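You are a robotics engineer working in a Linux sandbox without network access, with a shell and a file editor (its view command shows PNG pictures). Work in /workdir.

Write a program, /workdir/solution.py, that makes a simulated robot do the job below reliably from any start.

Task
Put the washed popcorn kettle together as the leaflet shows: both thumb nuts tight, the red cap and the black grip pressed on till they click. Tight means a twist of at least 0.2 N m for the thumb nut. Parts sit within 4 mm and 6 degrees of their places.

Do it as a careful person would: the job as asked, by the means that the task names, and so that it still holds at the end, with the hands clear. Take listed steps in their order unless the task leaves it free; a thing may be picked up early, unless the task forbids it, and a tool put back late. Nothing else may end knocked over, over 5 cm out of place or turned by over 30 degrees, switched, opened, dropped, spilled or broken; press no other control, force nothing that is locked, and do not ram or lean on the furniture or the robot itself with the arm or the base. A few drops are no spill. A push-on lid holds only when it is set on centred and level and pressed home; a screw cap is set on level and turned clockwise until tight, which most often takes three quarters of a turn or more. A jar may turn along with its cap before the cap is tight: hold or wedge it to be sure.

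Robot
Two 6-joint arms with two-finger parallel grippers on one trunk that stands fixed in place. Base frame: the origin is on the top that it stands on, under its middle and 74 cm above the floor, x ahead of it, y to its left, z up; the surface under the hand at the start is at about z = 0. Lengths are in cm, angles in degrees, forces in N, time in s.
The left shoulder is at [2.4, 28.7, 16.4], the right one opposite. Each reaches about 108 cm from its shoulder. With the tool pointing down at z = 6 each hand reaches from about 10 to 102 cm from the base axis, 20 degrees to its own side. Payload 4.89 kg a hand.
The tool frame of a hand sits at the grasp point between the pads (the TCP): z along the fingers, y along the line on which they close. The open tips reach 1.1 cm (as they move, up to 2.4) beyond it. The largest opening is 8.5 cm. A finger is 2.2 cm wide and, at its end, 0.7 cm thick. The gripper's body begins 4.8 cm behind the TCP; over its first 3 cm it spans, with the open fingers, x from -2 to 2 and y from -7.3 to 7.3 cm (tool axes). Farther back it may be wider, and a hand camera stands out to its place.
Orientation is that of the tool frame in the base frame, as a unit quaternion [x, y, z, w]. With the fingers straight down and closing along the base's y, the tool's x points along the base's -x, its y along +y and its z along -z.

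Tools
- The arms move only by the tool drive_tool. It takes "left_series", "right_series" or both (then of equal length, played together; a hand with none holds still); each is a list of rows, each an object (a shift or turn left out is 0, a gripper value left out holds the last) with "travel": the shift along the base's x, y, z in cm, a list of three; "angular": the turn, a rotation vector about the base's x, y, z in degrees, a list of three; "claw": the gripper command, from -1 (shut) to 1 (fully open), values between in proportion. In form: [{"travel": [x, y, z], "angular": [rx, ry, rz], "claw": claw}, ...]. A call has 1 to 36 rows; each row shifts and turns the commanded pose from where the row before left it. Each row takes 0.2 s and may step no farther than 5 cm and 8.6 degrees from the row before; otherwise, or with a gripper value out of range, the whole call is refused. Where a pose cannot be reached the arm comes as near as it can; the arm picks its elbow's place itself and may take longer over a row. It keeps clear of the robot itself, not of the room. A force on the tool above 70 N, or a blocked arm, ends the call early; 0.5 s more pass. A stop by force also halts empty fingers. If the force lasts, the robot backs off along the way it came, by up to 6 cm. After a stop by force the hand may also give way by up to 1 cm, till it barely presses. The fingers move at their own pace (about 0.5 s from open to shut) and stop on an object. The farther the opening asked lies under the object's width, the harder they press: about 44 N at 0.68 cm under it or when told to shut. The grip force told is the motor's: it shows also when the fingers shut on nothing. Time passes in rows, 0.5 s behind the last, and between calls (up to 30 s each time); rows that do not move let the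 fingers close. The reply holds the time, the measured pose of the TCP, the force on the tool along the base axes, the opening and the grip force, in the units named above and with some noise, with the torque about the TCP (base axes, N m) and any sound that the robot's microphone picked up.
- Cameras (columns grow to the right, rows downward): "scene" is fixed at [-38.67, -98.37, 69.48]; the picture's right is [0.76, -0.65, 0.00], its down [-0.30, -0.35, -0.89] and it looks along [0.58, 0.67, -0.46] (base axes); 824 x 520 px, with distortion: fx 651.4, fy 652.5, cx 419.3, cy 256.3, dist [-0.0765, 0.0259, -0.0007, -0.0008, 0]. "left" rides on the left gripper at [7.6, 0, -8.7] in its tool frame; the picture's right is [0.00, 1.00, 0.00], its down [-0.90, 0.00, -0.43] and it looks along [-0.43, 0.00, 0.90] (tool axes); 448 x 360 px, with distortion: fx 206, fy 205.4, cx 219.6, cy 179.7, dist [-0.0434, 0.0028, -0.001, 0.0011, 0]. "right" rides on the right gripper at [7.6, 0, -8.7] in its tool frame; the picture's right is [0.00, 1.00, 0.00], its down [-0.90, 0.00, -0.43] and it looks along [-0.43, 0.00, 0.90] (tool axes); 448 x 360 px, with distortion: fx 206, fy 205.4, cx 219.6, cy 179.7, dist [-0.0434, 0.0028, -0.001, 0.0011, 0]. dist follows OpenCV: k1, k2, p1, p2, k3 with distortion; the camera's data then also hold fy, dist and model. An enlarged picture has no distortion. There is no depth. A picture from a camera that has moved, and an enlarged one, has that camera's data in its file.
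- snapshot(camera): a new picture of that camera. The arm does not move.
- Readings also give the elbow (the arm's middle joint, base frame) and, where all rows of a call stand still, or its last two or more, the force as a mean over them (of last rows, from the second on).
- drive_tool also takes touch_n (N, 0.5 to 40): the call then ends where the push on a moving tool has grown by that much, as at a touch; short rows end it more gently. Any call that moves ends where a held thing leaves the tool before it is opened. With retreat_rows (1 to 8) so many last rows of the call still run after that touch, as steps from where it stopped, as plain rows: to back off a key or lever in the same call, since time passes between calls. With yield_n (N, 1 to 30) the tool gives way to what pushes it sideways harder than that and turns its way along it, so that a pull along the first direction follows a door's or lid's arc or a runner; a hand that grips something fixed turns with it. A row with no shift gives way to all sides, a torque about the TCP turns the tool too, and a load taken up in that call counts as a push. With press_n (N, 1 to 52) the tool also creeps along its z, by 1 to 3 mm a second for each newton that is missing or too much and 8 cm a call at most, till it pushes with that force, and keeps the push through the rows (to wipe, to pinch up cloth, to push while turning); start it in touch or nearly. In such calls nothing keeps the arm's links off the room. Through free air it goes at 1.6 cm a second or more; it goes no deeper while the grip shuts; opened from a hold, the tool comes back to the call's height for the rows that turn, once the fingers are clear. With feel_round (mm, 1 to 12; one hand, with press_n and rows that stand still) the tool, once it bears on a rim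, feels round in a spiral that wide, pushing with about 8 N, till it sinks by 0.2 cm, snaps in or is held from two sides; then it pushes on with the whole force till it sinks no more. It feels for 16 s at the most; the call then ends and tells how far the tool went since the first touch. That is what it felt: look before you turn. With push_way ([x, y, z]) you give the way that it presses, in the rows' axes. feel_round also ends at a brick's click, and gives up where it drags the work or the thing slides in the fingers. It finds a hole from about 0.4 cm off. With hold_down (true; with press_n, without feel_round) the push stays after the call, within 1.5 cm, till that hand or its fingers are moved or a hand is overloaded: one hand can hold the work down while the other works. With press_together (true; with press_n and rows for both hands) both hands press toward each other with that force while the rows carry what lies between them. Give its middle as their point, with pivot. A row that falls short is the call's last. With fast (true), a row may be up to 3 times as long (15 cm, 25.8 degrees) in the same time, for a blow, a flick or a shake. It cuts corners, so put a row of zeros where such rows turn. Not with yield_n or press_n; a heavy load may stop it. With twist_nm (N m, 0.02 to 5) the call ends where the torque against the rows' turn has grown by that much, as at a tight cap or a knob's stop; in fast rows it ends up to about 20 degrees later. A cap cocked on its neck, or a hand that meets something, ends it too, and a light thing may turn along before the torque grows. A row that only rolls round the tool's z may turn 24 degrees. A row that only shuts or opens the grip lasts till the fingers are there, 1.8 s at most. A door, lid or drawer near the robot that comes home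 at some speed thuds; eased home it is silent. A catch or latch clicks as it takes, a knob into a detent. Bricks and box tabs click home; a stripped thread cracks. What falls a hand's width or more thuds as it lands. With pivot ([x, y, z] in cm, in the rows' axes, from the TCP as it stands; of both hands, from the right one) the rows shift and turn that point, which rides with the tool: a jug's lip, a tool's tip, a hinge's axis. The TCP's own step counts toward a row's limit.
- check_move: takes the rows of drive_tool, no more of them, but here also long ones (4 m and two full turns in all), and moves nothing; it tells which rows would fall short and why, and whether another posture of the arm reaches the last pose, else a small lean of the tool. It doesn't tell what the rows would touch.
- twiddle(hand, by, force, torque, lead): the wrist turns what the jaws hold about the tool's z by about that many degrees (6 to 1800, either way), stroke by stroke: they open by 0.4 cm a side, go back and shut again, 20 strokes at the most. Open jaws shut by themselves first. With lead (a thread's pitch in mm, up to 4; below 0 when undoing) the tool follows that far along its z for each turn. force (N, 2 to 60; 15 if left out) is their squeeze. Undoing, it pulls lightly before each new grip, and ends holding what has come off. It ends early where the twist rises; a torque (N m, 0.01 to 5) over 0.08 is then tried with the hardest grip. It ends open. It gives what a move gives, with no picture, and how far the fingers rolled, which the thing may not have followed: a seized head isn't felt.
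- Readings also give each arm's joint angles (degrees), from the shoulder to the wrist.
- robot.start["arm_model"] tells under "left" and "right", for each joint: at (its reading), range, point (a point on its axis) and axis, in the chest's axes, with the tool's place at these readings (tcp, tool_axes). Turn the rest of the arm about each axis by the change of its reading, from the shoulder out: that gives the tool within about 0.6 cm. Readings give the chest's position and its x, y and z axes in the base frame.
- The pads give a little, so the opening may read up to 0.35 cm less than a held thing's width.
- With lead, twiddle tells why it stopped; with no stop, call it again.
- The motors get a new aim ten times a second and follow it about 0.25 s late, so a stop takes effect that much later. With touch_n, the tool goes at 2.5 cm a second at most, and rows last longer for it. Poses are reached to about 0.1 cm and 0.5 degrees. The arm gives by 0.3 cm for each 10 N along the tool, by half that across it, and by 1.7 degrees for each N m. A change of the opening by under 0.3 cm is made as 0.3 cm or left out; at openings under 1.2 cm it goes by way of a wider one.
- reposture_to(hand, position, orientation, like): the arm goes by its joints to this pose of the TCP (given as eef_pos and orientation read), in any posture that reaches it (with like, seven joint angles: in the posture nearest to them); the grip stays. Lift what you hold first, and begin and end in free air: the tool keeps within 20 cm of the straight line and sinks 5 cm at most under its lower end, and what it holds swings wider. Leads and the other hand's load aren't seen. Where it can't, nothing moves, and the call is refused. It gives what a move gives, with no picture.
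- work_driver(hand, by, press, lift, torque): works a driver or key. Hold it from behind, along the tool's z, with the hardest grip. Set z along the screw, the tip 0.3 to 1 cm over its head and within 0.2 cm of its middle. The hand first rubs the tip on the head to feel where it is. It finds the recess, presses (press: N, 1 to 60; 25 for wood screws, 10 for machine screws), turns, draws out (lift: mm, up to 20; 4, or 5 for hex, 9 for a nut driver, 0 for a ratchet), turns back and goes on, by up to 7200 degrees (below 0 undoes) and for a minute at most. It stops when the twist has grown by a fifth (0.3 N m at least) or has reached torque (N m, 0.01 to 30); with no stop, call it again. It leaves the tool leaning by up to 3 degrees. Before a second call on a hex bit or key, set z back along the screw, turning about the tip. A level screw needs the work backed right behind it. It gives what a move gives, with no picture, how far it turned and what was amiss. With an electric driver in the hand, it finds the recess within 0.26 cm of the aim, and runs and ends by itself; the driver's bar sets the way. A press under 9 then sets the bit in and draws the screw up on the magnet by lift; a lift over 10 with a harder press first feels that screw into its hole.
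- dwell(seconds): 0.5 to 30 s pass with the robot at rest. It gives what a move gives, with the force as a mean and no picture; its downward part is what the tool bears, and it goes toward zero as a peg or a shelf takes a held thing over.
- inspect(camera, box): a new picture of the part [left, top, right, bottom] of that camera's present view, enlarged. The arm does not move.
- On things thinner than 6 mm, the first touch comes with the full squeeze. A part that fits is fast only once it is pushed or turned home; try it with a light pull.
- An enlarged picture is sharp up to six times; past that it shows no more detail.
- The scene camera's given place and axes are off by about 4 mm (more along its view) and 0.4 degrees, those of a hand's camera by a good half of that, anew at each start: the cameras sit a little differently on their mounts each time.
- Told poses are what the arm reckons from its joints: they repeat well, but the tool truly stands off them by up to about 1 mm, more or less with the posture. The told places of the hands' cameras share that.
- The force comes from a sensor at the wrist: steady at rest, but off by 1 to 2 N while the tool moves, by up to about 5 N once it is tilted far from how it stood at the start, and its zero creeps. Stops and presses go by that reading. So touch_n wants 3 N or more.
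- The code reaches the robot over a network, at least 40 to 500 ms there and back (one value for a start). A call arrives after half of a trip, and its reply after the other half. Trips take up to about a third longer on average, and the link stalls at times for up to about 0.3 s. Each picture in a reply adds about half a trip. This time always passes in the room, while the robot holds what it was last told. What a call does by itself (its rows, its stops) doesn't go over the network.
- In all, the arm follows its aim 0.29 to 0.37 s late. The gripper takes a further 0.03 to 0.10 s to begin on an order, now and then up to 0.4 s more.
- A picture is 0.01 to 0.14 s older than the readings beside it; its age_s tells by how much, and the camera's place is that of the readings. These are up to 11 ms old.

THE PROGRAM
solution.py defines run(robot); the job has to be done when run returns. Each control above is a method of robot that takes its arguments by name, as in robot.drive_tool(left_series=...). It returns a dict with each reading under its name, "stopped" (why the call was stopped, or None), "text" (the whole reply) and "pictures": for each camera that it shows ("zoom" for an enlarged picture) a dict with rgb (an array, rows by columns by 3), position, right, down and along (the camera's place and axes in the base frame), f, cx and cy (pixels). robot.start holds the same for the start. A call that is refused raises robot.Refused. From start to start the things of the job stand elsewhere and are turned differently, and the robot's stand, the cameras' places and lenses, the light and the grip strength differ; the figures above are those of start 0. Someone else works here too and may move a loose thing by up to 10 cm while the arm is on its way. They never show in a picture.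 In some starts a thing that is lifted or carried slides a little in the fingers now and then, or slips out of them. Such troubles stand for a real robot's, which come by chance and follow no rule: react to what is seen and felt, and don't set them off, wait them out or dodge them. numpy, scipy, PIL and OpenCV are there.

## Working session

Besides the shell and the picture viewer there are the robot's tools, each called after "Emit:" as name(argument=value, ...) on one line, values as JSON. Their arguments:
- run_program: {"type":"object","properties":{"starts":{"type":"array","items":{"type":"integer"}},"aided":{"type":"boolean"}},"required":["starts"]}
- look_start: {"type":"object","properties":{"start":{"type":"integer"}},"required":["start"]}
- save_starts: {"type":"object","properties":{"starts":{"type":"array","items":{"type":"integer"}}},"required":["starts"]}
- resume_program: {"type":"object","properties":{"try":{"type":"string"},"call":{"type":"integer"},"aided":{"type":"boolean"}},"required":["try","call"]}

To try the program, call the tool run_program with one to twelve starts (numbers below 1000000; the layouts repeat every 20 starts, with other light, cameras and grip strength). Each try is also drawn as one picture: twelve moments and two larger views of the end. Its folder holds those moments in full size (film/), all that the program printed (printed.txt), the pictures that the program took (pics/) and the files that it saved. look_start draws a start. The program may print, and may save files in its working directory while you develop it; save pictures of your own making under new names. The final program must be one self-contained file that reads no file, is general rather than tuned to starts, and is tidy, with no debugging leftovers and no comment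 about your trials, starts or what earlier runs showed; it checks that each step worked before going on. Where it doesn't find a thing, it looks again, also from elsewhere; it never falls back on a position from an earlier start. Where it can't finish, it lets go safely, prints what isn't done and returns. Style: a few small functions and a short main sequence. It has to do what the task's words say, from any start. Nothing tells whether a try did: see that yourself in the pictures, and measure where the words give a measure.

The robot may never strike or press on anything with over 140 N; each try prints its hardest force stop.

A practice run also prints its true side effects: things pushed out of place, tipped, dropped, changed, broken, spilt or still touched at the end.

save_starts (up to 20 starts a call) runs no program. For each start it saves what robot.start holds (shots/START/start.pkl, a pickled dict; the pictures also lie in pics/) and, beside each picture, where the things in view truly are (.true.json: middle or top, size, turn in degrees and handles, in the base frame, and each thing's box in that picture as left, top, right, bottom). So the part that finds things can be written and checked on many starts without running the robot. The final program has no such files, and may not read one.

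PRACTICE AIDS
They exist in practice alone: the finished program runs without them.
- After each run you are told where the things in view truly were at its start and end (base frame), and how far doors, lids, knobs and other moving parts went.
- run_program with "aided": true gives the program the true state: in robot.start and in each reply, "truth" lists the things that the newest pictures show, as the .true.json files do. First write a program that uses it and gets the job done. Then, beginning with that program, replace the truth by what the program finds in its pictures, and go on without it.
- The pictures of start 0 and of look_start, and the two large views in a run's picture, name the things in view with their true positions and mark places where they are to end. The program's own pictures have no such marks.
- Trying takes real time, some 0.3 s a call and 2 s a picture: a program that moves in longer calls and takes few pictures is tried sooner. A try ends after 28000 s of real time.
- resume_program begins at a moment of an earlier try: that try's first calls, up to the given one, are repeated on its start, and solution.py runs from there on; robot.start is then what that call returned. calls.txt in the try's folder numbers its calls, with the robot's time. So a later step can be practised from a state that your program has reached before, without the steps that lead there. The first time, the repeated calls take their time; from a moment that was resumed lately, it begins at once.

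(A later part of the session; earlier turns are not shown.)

View /tmp/a.png

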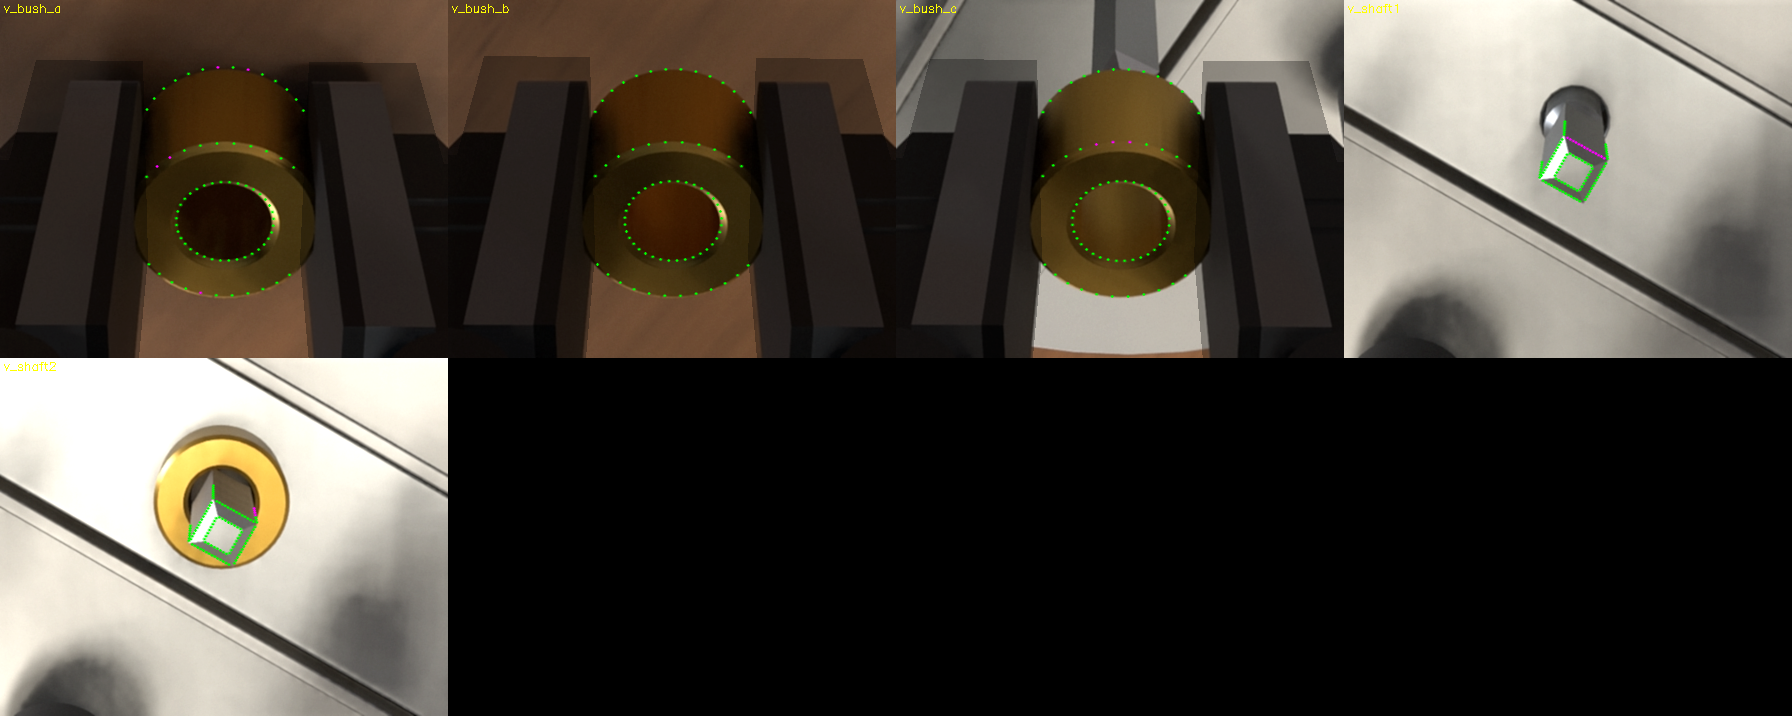

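```bash
cd /workdir && ls && wc -l src/*.py exp/*.py && cat src/a_base.py src/b_body.py
```

```text
build.py
dev.py
devv.py
exp
kin.py
layouts.json
lib0.py
mklay.py
mont.py
pics
runs
shots
solution.py
src
start0
    70 src/a_base.py
    82 src/b_body.py
   173 src/c_vision.py
   118 src/d_parts.py
   150 src/f_arm.py
    45 src/g_hands.py
   117 exp/common.py
    31 exp/e1.py
    26 exp/e2.py
    13 exp/e3.py
    12 exp/e4.py
     1 exp/lay.py
   838 total
from dataclasses import dataclass

import cv2
import numpy as np
from numpy.linalg import inv, norm
from scipy.spatial import cKDTree
from scipy.spatial.transform import Rotation

UP = np.array([0.0, 0.0, 1.0])


class Trouble(Exception):
    """A step did not work out."""


# ---------------------------------------------------------------- poses (4 x 4, cm and degrees)

def pose(place=(0, 0, 0), turn=(0, 0, 0)):
    result = np.eye(4)
    result[:3, :3] = Rotation.from_rotvec(turn, degrees=True).as_matrix()
    result[:3, 3] = place
    return result


def flat(x=0.0, y=0.0, z=0.0, yaw=0.0):
    return pose((x, y, z), (0, 0, yaw))


def pointing(place, yaw=0.0, tilt=0.0):
    """A tool pose with the fingers down; a positive tilt raises the camera's side of the hand."""
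    return flat(*place, yaw) @ pose(turn=(0, 180 + tilt, 0))


def shifted(frame, shift):
    return pose(shift) @ frame


def raised(frame, height):
    return flat(z=height) @ frame


def backed(tool, distance):
    return tool @ flat(z=-distance)


def apply(frame, points):
    return np.asarray(points, float) @ frame[:3, :3].T + frame[:3, 3]


def yaw_of(frame):
    return np.degrees(np.arctan2(frame[1, 0], frame[0, 0]))


def tilt_of(frame):
    return np.degrees(np.arccos(np.clip(frame[2, 2], -1, 1)))


def wrap(angle, period=360):
    return (angle + period / 2) % period - period / 2


def step_between(a, b):
    """The shift and the turn, along the base's axes, that take pose a to pose b."""
    return b[:3, 3] - a[:3, 3], Rotation.from_matrix(b[:3, :3] @ a[:3, :3].T).as_rotvec(degrees=True)


def apart(a, b):
    return norm(a[:2, 3] - b[:2, 3])


# ---------------------------------------------------------------- the right arm's build (the left is its mirror image)

SHOULDER = np.array([6.0, -42.0, 16.4])
UPPER_ARM, FOREARM, OFFSET, WRIST, HAND = 42.5, 39.25, 13.4, 10.0, 24.2
JOINT_RANGE = np.array([[-165, -90, 8, -62, 12, -171], [165, 107, 161, 269, 166, 171]])
FULL_OPENING = 8.52


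def dot(a, b):
    return (a * b).sum(-1, keepdims=True)


def joints_for(tools):
    """The joint angles for each tool pose; NaN where it is out of reach."""
    x, z, wrist = tools[:, :3, 0], tools[:, :3, 2], tools[:, :3, 3] - HAND * tools[:, :3, 2] - SHOULDER
    with np.errstate(invalid="ignore"):
        pan = np.arctan2(wrist[:, 1:2], wrist[:, :1]) - np.arcsin(OFFSET / norm(wrist[:, :2], axis=1, keepdims=True))
        ahead = np.hstack([np.cos(pan), np.sin(pan), 0 * pan])
        dip = np.arctan2(-dot(z, ahead), -z[:, 2:])
        link = np.cos(dip) * ahead - np.sin(dip) * UP
        out, high = dot(wrist - WRIST * link, ahead), (wrist - WRIST * link)[:, 2:]
        elbow = np.arccos((out ** 2 + high ** 2 - UPPER_ARM ** 2 - FOREARM ** 2) / (2 * UPPER_ARM * FOREARM))
        lift = np.arctan2(out, high) - np.arctan2(FOREARM * np.sin(elbow), UPPER_ARM + FOREARM * np.cos(elbow))
        swing, roll = np.arccos(dot(z, np.cross(UP, ahead))), np.arctan2(-dot(x, np.cross(z, link)), -dot(x, link))
        middle = JOINT_RANGE.mean(0)
        joints = wrap(np.degrees(np.hstack([pan, lift, elbow, lift + elbow - dip, swing, roll])) - middle) + middle
        joints[~((joints > JOINT_RANGE[0]) & (joints < JOINT_RANGE[1])).all(1)] = np.nan
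    return joints


def linkage(joints):
    """For each posture: the tool's pose, and the arm as balls (x, y, z, radius): upper arm, forearm and wrist."""
    pan, lift, elbow, bend, swing, roll = np.radians(joints).T[..., None]
    ahead = np.hstack([np.cos(pan), np.sin(pan), 0 * pan])
    side, dip = np.cross(UP, ahead), lift + elbow - bend
    a = SHOULDER + 0 * ahead
    b = a + UPPER_ARM * (np.sin(lift) * ahead + np.cos(lift) * UP)
    c = b + FOREARM * (np.sin(lift + elbow) * ahead + np.cos(lift + elbow) * UP)
    link = np.cos(dip) * ahead - np.sin(dip) * UP
    d = c + OFFSET * side + WRIST * link
    z = np.cos(swing) * side - np.sin(swing) * (np.sin(dip) * ahead + np.cos(dip) * UP)
    x = -np.cos(roll) * link - np.sin(roll) * np.cross(z, link)
    tools = np.tile(np.eye(4), (len(joints), 1, 1))
    tools[:, :3] = np.stack([x, np.cross(z, x), z, d + HAND * z], -1)
    links = [[(a - 16 * UP, a - 14 * UP, 7.5, 2), (a - 10 * UP, a + 2 * UP, 6, 4), (a + 8 * side, a + 15.8 * side, 6, 3),
              (a + 13.8 * side, b + 13.8 * side, 5, 10)],
             [(b + 2.7 * side, b + 14.7 * side, 5.5, 3), (b + 0.7 * side, c + 0.7 * side, 4, 9)],
             [(c, c + 12.7 * side, 4.2, 4), (d - 6 * link, d + link, 4.2, 3), (d - 2 * z, d + 7 * z, 4.2, 3)]]
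    balls = [np.concatenate([np.insert(np.linspace(p, q, n, axis=1), 3, radius, axis=2) for p, q, radius, n in group], 1)
             for group in links]
    return tools, balls


def fingertip(opening):
    """How far the fingertips reach beyond the tool point."""
    return np.sqrt(5.75 ** 2 - (opening / 2 - 0.56) ** 2) - 3.3


def hand_balls(opening):
    """The hand as balls in the tool's frame, each with the free space that it should keep."""
    half, tip = opening / 2, fingertip(opening)
    finger = [(x, half + out, tip - back, radius, 0.3) for x in (-0.6, 0.6)
              for out, back, radius in ((0.4, 0.45, 0.5), (0.45, 1.4, 0.55), (0.6, 2.4, 0.7))]
    finger += [(0, half + 1.0, tip - 3.7, 1.4, 0.5), (0, half + 1.9, tip - 5.2, 1.5, 0.8), (0, half / 2 + 3.6, -7.5, 1.8, 1)]
    body = [(0, 0, -9, 4, 1.5), (0, 0, -13, 4, 1.5), (8.3, 0, -9.9, 2, 1.5), (5.5, 0, -11.5, 1.8, 1.5), (-4.1, 0, -10.2, 2.6, 1.5)]
    return np.vstack([finger, np.multiply(finger, (1, -1, 1, 1, 1)), body])


def gap_between(balls, others):
    """For each ball of each posture: the distance to the nearest of the other balls."""
    return (norm(balls[:, :, None, :3] - others[:, None, :, :3], axis=-1) - others[:, None, :, 3]).min(2) - balls[..., 3]


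def finger_blocks(opening):
    """The corners of the blocks that the fingers fill, in the tool's frame."""
    half, tip = opening / 2, fingertip(opening)
    spans = [((-1.2, 1.2), (half - 0.08, half + 0.95), (tip - 4, tip - 0.15)),
             ((-1.45, 1.45), (half + 0.5, half + 1.7), (tip - 6, tip - 2.2)),
             ((-2.05, 2.05), (half + 0.1, half + 3.3), (-7.5, tip - 4.2))]
    return [np.array([(x, side * y, z) for x in xs for y in ys for z in zs]) for xs, ys, zs in spans for side in (1, -1)]
```

```bash
cd /workdir && cat src/c_vision.py src/d_parts.py
```

```text
# ---------------------------------------------------------------- pictures and outline fitting

def told_pose(camera):
    return np.vstack([np.column_stack([camera[key] for key in ("right", "down", "along", "position")]), (0, 0, 0, 1)])


class Picture:
    """A hand camera's picture, with the camera's calibrated pose and the hand that hides part of it."""

    def __init__(self, data, mount=np.eye(4), hand=()):
        self.data, self.rgb = data, data["rgb"]
        self.pose = told_pose(data) @ mount
        smooth = cv2.GaussianBlur(self.rgb.astype(np.float32), (0, 0), 1.0)
        gx, gy = (cv2.Sobel(smooth, cv2.CV_32F, dx, 1 - dx, scale=1 / 8) for dx in (1, 0))
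        gx, gy = (np.dstack([g.mean(2), 1.5 * (g[..., 0] - g[..., 2]), g[..., 0] - g[..., 1]]) for g in (gx, gy))
        self.edges = np.dstack([(gx * gx - gy * gy).sum(2), 2 * (gx * gy).sum(2), (gx * gx + gy * gy).sum(2)])
        self.grain = max(np.median(self.edges[..., 2]), 0.2)
        self.clear = np.full(self.rgb.shape[:2], 1, np.float32)
        for corners in hand:
            self.hide(corners)

    def hide(self, corners):
        uv = self.project(corners)
        uv = uv[np.abs(uv).max(1) < 2e4]
        if len(uv) > 2:
            cv2.fillConvexPoly(self.clear, cv2.convexHull(uv.astype(np.int32)), 0)

    def project(self, points, nudge=np.eye(4)):
        local = apply(inv(self.pose @ nudge), points)
        x, y = (local[..., i] / np.maximum(local[..., 2], 1e-3) for i in (0, 1))
        data = self.data
        if "dist" in data:
            k1, k2, p1, p2, k3 = data["dist"]
            r = np.minimum(x * x + y * y, 4)
            x, y = x * k + 2 * p1 * x * y + p2 * (r + 2 * x * x), y * k + p1 * (r + 2 * y * y) + 2 * p2 * x * y
        return np.stack([data["cx"] + data["f"] * x, data["cy"] + data.get("fy", data["f"]) * y], -1)

    def sample(self, image, uv):
        uv = np.clip(uv, -9, 9999).astype(np.float32)
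        return cv2.remap(image, uv[..., 0], uv[..., 1], cv2.INTER_LINEAR)

    def edge_energy(self, uv, normal):
        """How much more the colour changes across the outline than along it, in units of the grain."""
        edges = self.sample(self.edges, uv)
        nx, ny = normal[:, :1], normal[:, 1:]
        return np.maximum((nx * nx - ny * ny) * edges[..., 0] + 2 * nx * ny * edges[..., 1], 0) / self.grain

    def pixels_per_cm(self, point):
        return self.data["f"] / max(apply(inv(self.pose), point)[2], 1.0)


def ring(radius, z, at=(0, 0), span=(0, 360)):
    """Short strokes round a level circle."""
    angle = np.radians(np.linspace(*span, int(np.clip(radius * 40, 36, 90)), endpoint=False))
    out = np.column_stack([np.cos(angle), np.sin(angle), 0 * angle])
    points = np.array([*at, z]) + radius * out
    return np.stack([points, points + 0.01 * np.cross(UP, out)], 1)


def line(start, end, spacing=0.15):
    start, way = np.array(start, float), np.subtract(end, start)
    points = start + np.linspace(0.08, 0.92, int(np.clip(norm(way) / spacing, 4, 40)))[:, None] * way
    return np.stack([points, points + 0.01 * way / norm(way)], 1)


def loop(corners, spacing=0.15):
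    return np.vstack([line(a, b, spacing) for a, b in zip(corners, np.roll(corners, 1, 0))])


def turned(eye, profile, at=(0, 0)):
    """The outline, seen from the eye, of a round thing whose profile (radius, height) runs out, up and back in."""
    profile, sight = np.array(profile, float), eye[:2] - at
    faces = np.diff(profile, axis=0)[:, ::-1] * (1, -1)
    faces /= norm(faces, axis=1, keepdims=True)
    strokes = [np.zeros((0, 2, 3))]
    for i, (radius, z) in enumerate(profile):
        beside = faces[max(i - 1, 0):i + 1]
        sharp = beside[0] @ beside[1] < 0.85 if len(beside) == 2 else beside[0, 0] == 0
        if radius and sharp:
            rim = ring(radius, z, at)
            across = (rim[:, 0, :2] - at) @ sight / radius - radius
            strokes.append(rim[(beside[:, :1] * across + beside[:, 1:] * (eye[2] - z) > 0.1 * norm(eye - (*at, z))).any(0)])
    for (out, up), low, high in zip(faces, profile, profile[1:]):
        graze = (low[0] - up / max(out, 1e-6) * (eye[2] - low[1])) / max(norm(sight), 1e-6)
        if abs(graze) < 0.95 and high[1] - low[1] > 0.3 and norm(sight) > 0.15 * abs(eye[2] - high[1]):
            for angle in np.arctan2(sight[1], sight[0]) + np.arccos(graze) * np.array([1, -1]):
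                strokes.append(line(*[(at[0] + r * np.cos(angle), at[1] + r * np.sin(angle), z) for r, z in (low, high)]))
    return np.vstack(strokes)


class Trace:
    """The strokes of an outline that one picture shows, with their normals in the picture."""

    def __init__(self, picture, outline, frame):
        strokes = np.vstack(outline(apply(inv(frame), picture.pose[:3, 3])))
        uv = picture.project(apply(frame, strokes))
        shown = picture.sample(picture.clear, uv[:, :1])[:, 0] > 0.99 if len(uv) else np.zeros(0, bool)
        along = uv[shown, 1] - uv[shown, 0]
        self.picture, self.points, self.uv = picture, strokes[shown, 0], uv[shown, 0]
        self.normal = along[:, ::-1] * [1, -1] / np.maximum(norm(along, axis=1, keepdims=True), 1e-9)
        self.scale = picture.pixels_per_cm(apply(frame, self.points.mean(0))) if shown.any() else 1.0

    def offset(self, frame, nudge=np.eye(4)):
        return ((self.picture.project(apply(frame, self.points), nudge) - self.uv) * self.normal).sum(1)

    def nearest_edges(self, blur):
        """For each stroke: how far along its normal (pixels) the picture has an edge, and how surely."""
        steps = np.arange(-np.ceil(3 * blur) - 1, np.ceil(3 * blur) + 2)
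        energy = self.picture.edge_energy(self.uv[:, None] + steps[:, None] * self.normal[:, None], self.normal)
        before, here, after = (np.sqrt(e) for e in (energy[:, :-2], energy[:, 1:-1], energy[:, 2:]))
        peak = (here > before) & (here >= after)
        where = steps[1:-1] + peak * 0.5 * (after - before) / np.maximum(2 * here - before - after, 1e-6)
        weight = peak * here ** 4 / (here ** 4 + 36) * np.exp(-0.5 * (where / blur) ** 2)
        total = (weight ** 2).sum(1) + 1e-9
        return (weight ** 2 * where).sum(1) / total, weight.max(1)


def traces_of(pictures, outline, frame):
    return [t for t in (Trace(p, outline, frame) for p in pictures) if len(t.points) > 3]


def slide(outline, pictures, frame, shifts):
    """Of the given shifts of a pose, the one that lays its outline best on the pictures' edges."""
    support = np.zeros(len(shifts))
    for trace in traces_of(pictures, outline, frame):
        uv = trace.picture.project(apply(frame, trace.points)[:, None] + shifts)
        energy = trace.picture.edge_energy(uv, trace.normal)
        support += (energy / (energy + 8)).sum(0)
    return shifted(frame, shifts[support.argmax()])


def spread(reach, step, axes=((1, 0, 0), (0, 1, 0))):
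    marks = np.arange(-reach, reach + step / 2, step)
    return np.stack(np.meshgrid(marks, marks), -1).reshape(-1, 2) @ np.array(axes, float)


def lens_change(values):
    """A camera's correction: three shifts, three turns and a change of focal length in per cent."""
    return pose(values[:3], values[3:6]) @ np.diag([1, 1, 1 + values[6] / 100, 1])


def fit(outline, pictures, frame, play, blurs=(0.12, 0.06, 0.03, 0.015), camera_play=np.zeros(7)):
    """Move a pose, within its play (three shifts, three turns), till its outline lies on the pictures' edges.

    With camera_play the pictures' camera is corrected too. Returns the pose and the share of the outline found.
    """
    play = np.concatenate([play, camera_play]).astype(float)
    free = np.flatnonzero(play)
    probes = [(pose(p[:3], p[3:6]), lens_change(p[6:])) for p in np.eye(13)[free] * 0.01]
    moved, found = np.zeros(13), 0.0
    for blur in np.repeat(blurs, 3):
        traces = traces_of(pictures, outline, frame)
        if not traces:
            return frame, 0.0
        matrix, target, sure = np.diag(play[free] ** -2), -moved[free] * play[free] ** -2, []
        for trace in traces:
            width = max(blur * trace.scale, 1.2)
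            where, weight = trace.nearest_edges(width)
            slope = np.column_stack([trace.offset(frame @ change, nudge) / 0.01 for change, nudge in probes])
            matrix += (slope.T * weight) @ slope / (2 * width) ** 2
            target += (slope.T * weight) @ where / (2 * width) ** 2
            sure.append(weight)
        step = np.zeros(13)
        step[free] = np.linalg.solve(matrix, target)
        moved += step
        frame = frame @ pose(step[:3], step[3:6])
        for picture in pictures:
            picture.pose = picture.pose @ lens_change(step[6:])
        found = np.mean(np.concatenate(sure) > 0.3)
    return frame, found


# ---------------------------------------------------------------- the parts (frames: on the axis, at the foot, z up)

def drum(radius, low, high, at=(0, 0)):
    """Points on an upright cylinder's wall."""
    return np.vstack([ring(radius, z, at)[::1 if radius > 3 else 3, 0] for z in np.linspace(low, high, int(high - low) + 2)])


def block(low, high, step=0.8):
    return np.stack(np.meshgrid(*[np.linspace(a, b, int((b - a) / step) + 2) for a, b in zip(low, high)]), -1).reshape(-1, 3)


def oblong(x, y, z):
    return [(x, y, z), (x, -y, z), (-x, -y, z), (-x, y, z)]


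def post(eye, radius, top, length, at=(0, 0)):
    return np.vstack([ring(radius - 0.11, top, at), turned(eye, [(radius, top - length), (radius, top - 0.15)], at)])


def within_wall(strokes, eye, radius, rim):
    """Those strokes in a vessel that the eye sees over its rim."""
    points = strokes[:, 0]
    return strokes[norm((points + (eye - points) * ((rim - points[:, 2:]) / (eye[2] - points[:, 2:])))[:, :2], axis=1) < radius]


def shell_outline(eye):
    floor = np.vstack([ring(radius + side, 2.21) for radius in (2.35, 4.35, 6.35) for side in (-0.125, 0.125)])
    return [within_wall(floor, eye, 8.1, 7), post(eye, 0.4, PEG_TOP, 1.8, PEG), *[post(eye, 0.3, STUD_TOP, 2.5, at) for at in STUDS]]


def pot_outline(eye):
    return [ring(8.0, 8.2), ring(7.7, 8.2), within_wall(post(eye, 0.4, 2.6, 1.8), eye, 7.6, 8.2)]


def stirrer_outline(eye):
    arms = [pose((0, 0, 0.33), (0, 0, yaw)) @ pose(turn=(0, 90, 0)) for yaw in (0, 90, 180, 270)]
    return [turned(eye, [(0.4, 3.6), (0.4, 9.7)]), turned(eye, [(0.9, 0.7), (0.9, 3.0), (0.4, 3.2)]),
            *[apply(arm, turned(apply(inv(arm), eye), [(0.17, 1.2), (0.17, 6.8)])) for arm in arms]]


def shaft_outline(eye):
    """The square top of the stirrer's shaft."""
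    corners = np.array(oblong(0.28, 0.28, 12.45))
    seen = [corner for corner in corners if (corner[:2] * (eye - corner)[:2] > 0).any()]
    return [loop(corners, 0.04), loop(oblong(0.16, 0.16, 12.6), 0.04), *[line(corner, corner - 1.1 * UP) for corner in seen]]


def bar_outline(eye):
    return [loop(oblong(1.5, 11.8, 0.5)), ring(0.47, 0.5), *[ring(0.36, 0.5, at) for at in STUDS]]


def lid_outline(eye):
    return [ring(8.2, 0.85, span=(-77, 78)), *[line((x, -7.9, 1.45), (x, 7.9, 1.45)) for x in (1.62, 1.84)],
            turned(eye, [(1.0, 1.6), (1.08, 2.65), (0.8, 3), (0, 3)], KNOB)]


def gear_outline(eye):
    teeth = [apply(flat(yaw=15 * tooth + yaw), (radius, 0, 0.92))
             for tooth in range(24) for radius, yaw in ((2.24, 0), (2.61, 3.5), (2.61, 11.5))]
    return [loop(teeth, 1)[::2], turned(eye, [(1.1, 0.92), (1.1, 1.6), (0, 1.6)]), loop(oblong(0.3, 0.3, 1.6), 0.03)]


def lathed(*profile):
    return lambda eye: [turned(eye, profile)]


def grasps(width, low, yaws=range(0, 360, 15), tilts=(0, 15, 30, 45), at=(0, 0), depth=0.0):
    """Tool poses in a part's frame, with the pads on either side of an upright axis and down to the height low."""
    result = []
    for tilt in sorted({*tilts, *np.negative(tilts)}):
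        lean = np.sin(np.radians(tilt))
        aside = 0 if depth else 0.8 * lean
        height = low + (depth * np.cos(np.radians(tilt)) if depth else (1.1 - abs(aside)) * abs(lean))
        result += [pointing((*at, height), yaw, tilt) @ flat(aside, 0, depth - fingertip(width)) for yaw in yaws]
    return np.array(result)


@dataclass(eq=False)
class Kind:
    name: str
    outline: object         # strokes as seen from an eye in the part's frame
    cloud: np.ndarray       # points of its surface, for keeping clear of it
    width: float = 0.0      # between the pads
    grasps: np.ndarray = None
    period: float = 15.0    # it fits its place again after this turn


@dataclass(eq=False)
class Thing:
    kind: Kind
    pose: np.ndarray


STUDS, STUD_TOP, PEG, PEG_TOP, KNOB = ((0, 10.4), (0, -10.4)), 12.32, (-13.0, 0), 9.03, (4.8, 0)
STAND = np.vstack([drum(6, 0, 7.5, (-3, 0)), drum(4, 7, 11, (-3, 0)), block((-13, -5, 10), (8.5, 5, 14.5), 1.5),
                   apply(pose((-1, 0, 12), (0, -15, 0)), drum(3.5, 0, 86)[::7])])
SHELL = Kind("shell", shell_outline, np.vstack([
    drum(8.8, 0, 7), block((-14.3, -1.2, 5.7), (-8.5, 1.2, 6.5)), drum(0.4, 6.5, PEG_TOP, PEG),
    *[block((-1.2, y - 1.7, 6.5), (1.2, y + 1.7, 9)) for y in (-10, 10)], *[drum(0.3, 9, STUD_TOP, at) for at in STUDS]]))
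LEAFLET = Kind("leaflet", None, np.vstack([apply(pose((-9.65, 0, 0), (0, 25, 0)), block((0, -21, 0), (0, 21, 29.2), 1.2)),
                                           block((-9, -21, 0), (9.6, 21, 0), 3)]))
REST = Kind("wooden rest", None, np.vstack([block((-3.5, y - 0.5, 0), (3.5, y + 0.5, 1.4)) for y in (-7, 7)]))
POT = Kind("inner pot", pot_outline, drum(8, 0, 8.2), 0.3,
           np.array([flat(yaw=yaw) @ grasp for yaw in range(0, 360, 15) for grasp in grasps(0.3, 6, (90, -90), (0,), (7.85, 0), 1)]))
STIRRER = Kind("stirrer", stirrer_outline, np.vstack([drum(0.4, 0, 12.5), block((-6.8, 0, 0.3), (6.8, 0, 0.3)), block((0, -6.8, 0.3), (0, 6.8, 0.3))]),
               0.8, grasps(0.8, 7.6, depth=1.2))
SPACER = Kind("spacer", lathed((0.35, 0), (0.9, 0), (0.9, 1.57), (0.35, 1.57)), drum(0.9, 0, 1.6), 1.8, grasps(1.8, 0.25))
BAR = Kind("crossbar", bar_outline, block((-1.5, -11.8, 0), (1.5, 11.8, 0.5)), 3.0, grasps(3, -0.5, (90, -90), (0, 20), depth=0.75), 180)
NUT = Kind("thumb nut", lathed((0, 0.6), (1.29, 0.6), (1.29, 1.5), (0.34, 1.5)), drum(1.3, 0, 1.5), 2.6, grasps(2.6, 0.4))
LID = Kind("half lid", lid_outline, np.vstack([ring(8.2, 0.7, span=(-78, 80))[::2, 0], block((1.7, -7.9, 0.6), (1.7, 7.9, 1.4)), drum(1.1, 1, 3, KNOB)]),
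           2.15, grasps(2.15, 1.5, at=KNOB), 360)
BUSH = Kind("shaft bush", lathed((0.46, 0), (0.89, 0), (0.89, 1.36), (0.46, 1.36)), drum(0.9, 0, 1.4), 1.8, grasps(1.8, 0.25))
GEAR = Kind("drive gear", gear_outline, np.vstack([drum(2.6, 0, 0.9), drum(1.1, 1, 1.6)]), 5.1, grasps(5.1, 0.1), 90)
GRIP = Kind("black grip", lathed((0.45, 0), (1.06, 0), (1.09, 2.35), (1.38, 5), (1.28, 6.6), (0.78, 7), (0, 7)),
            drum(1.3, 0, 7), 2.75, grasps(2.75, 4.7, (0, 180), range(30, 140, 15), depth=0.45))
CAP = Kind("red cap", lathed((0.4, 0), (1, 0), (1, 1.51), (0.8, 1.7), (0, 1.7)), drum(1, 0, 1.7), 2.0, grasps(2, 0.3))
```

```bash
cd /workdir && cat src/f_arm.py src/g_hands.py
```

```text
# ---------------------------------------------------------------- moving an arm

class Arm:
    """One arm: its readings, its camera, and ways that keep clear of the room's things."""

    def __init__(self, robot, side, room):
        self.robot, self.side, self.room = robot, side, room
        self.mirror = np.diag([1, -1 if side == "left" else 1, 1, 1])
        self.mount = np.eye(4)      # correction of the camera's told pose
        self.kettle = None          # the shell's pose as this arm finds it
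        self.part = None            # what the hand holds
        self.hold = None            # the held part's pose in the tool's frame
        self.read(robot.start)
        self.aim = self.tool
        self.lens = robot.start["pictures"][side]
        self.lens_mount = inv(self.tool) @ told_pose(self.lens)

    def read(self, reply):
        value = lambda name: np.array(reply[f"{self.side}_{name}"], float)
        self.tool = pose(value("eef_pos"), Rotation.from_quat(value("orientation")).as_rotvec(degrees=True))
        self.opening, self.force, self.torque = float(value("width")), value("force"), value("wrist_torque")
        self.reply = reply
        return reply

    def balls(self, tools, opening):
        """The arm, and the hand with its load, as balls in the base frame; the free space that the hand's need."""
        _, groups = linkage(joints_for(self.mirror @ tools @ self.mirror))
        hand = hand_balls(opening)
        if self.part:
            cloud = self.part.kind.cloud
            hand = np.vstack([hand, [(*point, 0.1, 0.3) for point in apply(self.hold, cloud[::len(cloud) // 50 + 1])]])
        places = hand[:, :3] @ tools[:, :3, :3].transpose(0, 2, 1) + tools[:, None, :3, 3]
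        return [group @ self.mirror for group in groups] + [np.insert(places, 3, hand[:, 3], axis=2)], hand[:, 4]

    def gaps(self, tools, opening, obstacles):
        """For each tool pose the free space round each ball of the arm (negative out of reach), and what each needs."""
        (upper, fore, wrist, hand), need = self.balls(np.array(tools), opening)
        other = next(arm for arm in self.room.arms if arm is not self)
        balls = np.concatenate([upper[:, 6:], fore, wrist, hand], 1)
        gaps = np.full(balls.shape[:2], -9.0)
        fine = np.isfinite(balls).all((1, 2))
        balls, upper, fore, hand = balls[fine], upper[fine], fore[fine], hand[fine]
        nearest = obstacles.query(balls[..., :3], distance_upper_bound=10)[0]
        free = np.min([nearest, balls[..., 2] + 0.4, self.room.wall - balls[..., 1]], 0) - balls[..., 3]
        free = np.minimum(free, gap_between(balls, np.concatenate(other.balls(other.tool[None], other.opening)[0], 1)) - 2)
        outer, own = wrist.shape[1] + hand.shape[1], hand.shape[1]
        free[:, -outer:] = np.minimum(free[:, -outer:], gap_between(balls[:, -outer:], upper) - 1.5)
        free[:, -own:] = np.minimum(free[:, -own:], gap_between(hand, fore))
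        gaps[fine] = free
        return gaps, np.concatenate([np.full(gaps.shape[1] - own, 2.5), need])

    def crowding(self, tools, opening, obstacles):
        """For each tool pose: 0 with room to spare, 1 where something would be touched, more where it is out of reach."""
        gaps, need = self.gaps(tools, opening, obstacles)
        return np.maximum(1 - (gaps / need).min(1), 0)

    def ways_to(self, goal):
        """Ways to the goal, the plainest first, each as a list of tool poses."""
        start, end = ends = joints_for(self.mirror @ np.array([self.aim, goal]) @ self.mirror)
        random = np.random.default_rng(0)
        for attempt in range(400):
            rise = 2 * attempt if attempt < 12 else random.uniform(0, 25)
            lifted = [raised(tool, rise) if attempt % 2 else backed(tool, rise) for tool in (self.aim, goal)]
            vias = joints_for(self.mirror @ np.array(lifted) @ self.mirror)
            vias = np.where(np.isnan(vias), ends, vias)
            detour = [vias.mean(0) + random.normal(0, min(attempt / 4, 30), 6)] if attempt >= 12 else []
            stops = [start, vias[0], *detour, vias[1], end]
            counts = [int(np.ceil(np.abs((b - a) / (3, 3, 4, 6, 6, 7)).max())) for a, b in zip(stops, stops[1:])]
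            legs = [np.linspace(a, b, n, endpoint=False) for a, b, n in zip(stops, stops[1:], counts)]
            yield self.mirror @ linkage(np.vstack([*legs, end]))[0] @ self.mirror

    def travel(self, goal, then=None, ignore=()):
        """Go to the goal clear of everything; only if the arm could go on from there to the pose then."""
        obstacles, refusals = self.room.obstacles(ignore), 0
        if np.isnan(joints_for(self.mirror @ np.array([self.aim, goal]) @ self.mirror)).any():
            raise Trouble(f"the {self.side} arm can't reach there")
        for way in self.ways_to(goal):
            gaps, need = self.gaps(way, self.opening, obstacles)
            if (gaps >= np.minimum(np.maximum(need, 2), np.minimum(gaps[0], gaps[-1]) * 0.9 - 0.1)).all():
                checked = [*way[::len(way) // 30 + 1], goal, goal if then is None else then]
                rows = [self.row(*step_between(a, b)) for a, b in zip([self.aim] + checked, checked)]
                if "every row is in reach" in self.robot.check_move(**{f"{self.side}_series": rows})["text"]:
                    if self.move(*way[1:], goal)["stopped"] or norm(step_between(self.tool, goal)[0]) > 1.5:
                        raise Trouble(f"the {self.side} arm was stopped on its way")
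                    return
                refusals += 1
                if refusals > 5:
                    break
        raise Trouble(f"the {self.side} arm has no free way")

    @staticmethod
    def row(shift, turn):
        return {"travel": shift.tolist(), "angular": turn.tolist()}

    def drive(self, rows, **options):
        return self.read(self.robot.drive_tool(**{f"{self.side}_series": rows}, **options))

    def move(self, *stops, pace=4.0, **options):
        """Go in straight lines through these tool poses, at so many cm a row."""
        rows = []
        for a, b in zip((self.aim,) + stops, stops):
            shift, turn = step_between(a, b)
            count = int(np.ceil(max(norm(shift) / pace, norm(turn) / 8.4, 0.01)))
            rows += [self.row(shift / count, turn / count)] * count
        for first in range(0, len(rows), 36):
            if self.drive(rows[first:first + 36], **options)["stopped"]:
                break
        self.aim = self.tool if self.reply["stopped"] or norm(self.tool[:3, 3] - stops[-1][:3, 3]) > 1.5 else stops[-1]
        return self.reply

    def settle(self, goal):
        """Go to a near pose and take out what the arm is still off by."""
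        self.move(goal, goal, pace=1.5)
        for _ in range(3):
            shift, turn = step_between(self.tool, goal)
            if norm(shift) < 0.05 and norm(turn) < 0.6:
                break
            self.drive([self.row(shift, turn * (norm(turn) > 0.6)), {}])

    def jaws(self, opening):
        self.drive([{"claw": float(np.clip(2 * opening / FULL_OPENING - 1, -1, 1))}])
        return self.opening

    def picture(self, around=None):
        """A picture from the hand's camera: the whole view, or enlarged round these points."""
        hidden = [apply(self.tool, block) for block in finger_blocks(self.opening)]
        if around is None:
            return Picture(self.robot.snapshot(camera=self.side)["pictures"][self.side], self.mount, hidden)
        lens, seen = self.lens, apply(inv(self.tool @ self.lens_mount @ self.mount), around)
        uv = lens["f"] * seen[:, :2] / np.maximum(seen[:, 2:], 1) + (lens["cx"], lens["cy"])
        size = np.array(lens["rgb"].shape[1::-1])
        half = size / 2 * np.clip(1.1 * (np.ptp(uv, axis=0) / size).max(), 1 / 6, 1)
        middle = np.clip((uv.min(0) + uv.max(0)) / 2, half, size - half)
        box = [int(round(edge)) for edge in (*(middle - half), *(middle + half))]
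        return Picture(self.robot.inspect(camera=self.side, box=box)["pictures"]["zoom"], self.mount, hidden)


class Room:
    """What is known of the table: the things on it and the wall beside it."""

    def __init__(self, robot):
        self.things, self.wall = [], 57.0
        self.arms = [Arm(robot, side, self) for side in ("right", "left")]

    def obstacles(self, ignore=()):
        held = [arm.part for arm in self.arms]
        clouds = [apply(thing.pose, thing.kind.cloud) for thing in self.things if thing not in held and thing not in ignore]
        return cKDTree(np.vstack([STAND] + clouds))


# ---------------------------------------------------------------- looking closely, taking and putting down

def margin_round(thing, margin):
    points = apply(thing.pose, thing.kind.cloud)
    return np.vstack([points + shift for shift in margin * np.vstack([np.eye(3), -np.eye(3)])])


def look_closely(arm, thing, reach=1.0, play=(0.3, 0.3, 0, 0, 0, 3)):
    """Correct a thing's pose from an enlarged picture; tells what share of its outline was seen."""
    pictures = [arm.picture(margin_round(thing, reach + 0.3))]
    rough = slide(thing.kind.outline, pictures, thing.pose, spread(reach, 0.06))
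    thing.pose, found = fit(thing.kind.outline, pictures, rough, play)
    return found


def open_for(kind):
    return min(kind.width + 2.2, FULL_OPENING)


def placings(arm, kind, hold, place, rise, ignore):
    """The poses that a part may take at its place, best first, with how crowded the hand would be there."""
    options = np.array([place @ flat(yaw=yaw) for yaw in np.arange(0, 360, kind.period)])
    tools, obstacles = options @ inv(hold), arm.room.obstacles(ignore)
    crowding = np.max([arm.crowding(t, kind.width + 1, obstacles) for t in (tools, raised(tools, rise), backed(tools, 3))], 0)
    order = np.argsort(crowding + awkwardness(arm, tools))
    return options[order], crowding[order]


def awkwardness(arm, tools):
    """A small cost that prefers upright tools and joints far from their limits."""
    joints = np.nan_to_num(joints_for(arm.mirror @ tools @ arm.mirror))
    off_middle = np.abs(joints - JOINT_RANGE.mean(0)) / np.ptp(JOINT_RANGE, axis=0) * 2
    return np.arccos(np.clip(-tools[:, 2, 2], -1, 1)) * 0.6 + 0.1 * (off_middle ** 4).sum(1) + 0.001 * np.abs(joints[:, 0])


def grasp_options(room, thing):
    """The arms and grasps that can take a thing where it lies, best first."""
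    options, obstacles = [], room.obstacles([thing])
    tools = thing.pose @ thing.kind.grasps
    for arm in room.arms:
        crowding = np.max([arm.crowding(backed(tools, back), open_for(thing.kind), obstacles) for back in (0, 3.5, 7)], 0)
        options += [(cost, arm, grasp) for cost, crowded, grasp in zip(crowding + awkwardness(arm, tools), crowding, thing.kind.grasps) if crowded < 0.9]
    return [option[1:] for option in sorted(options, key=lambda option: option[0])]
```

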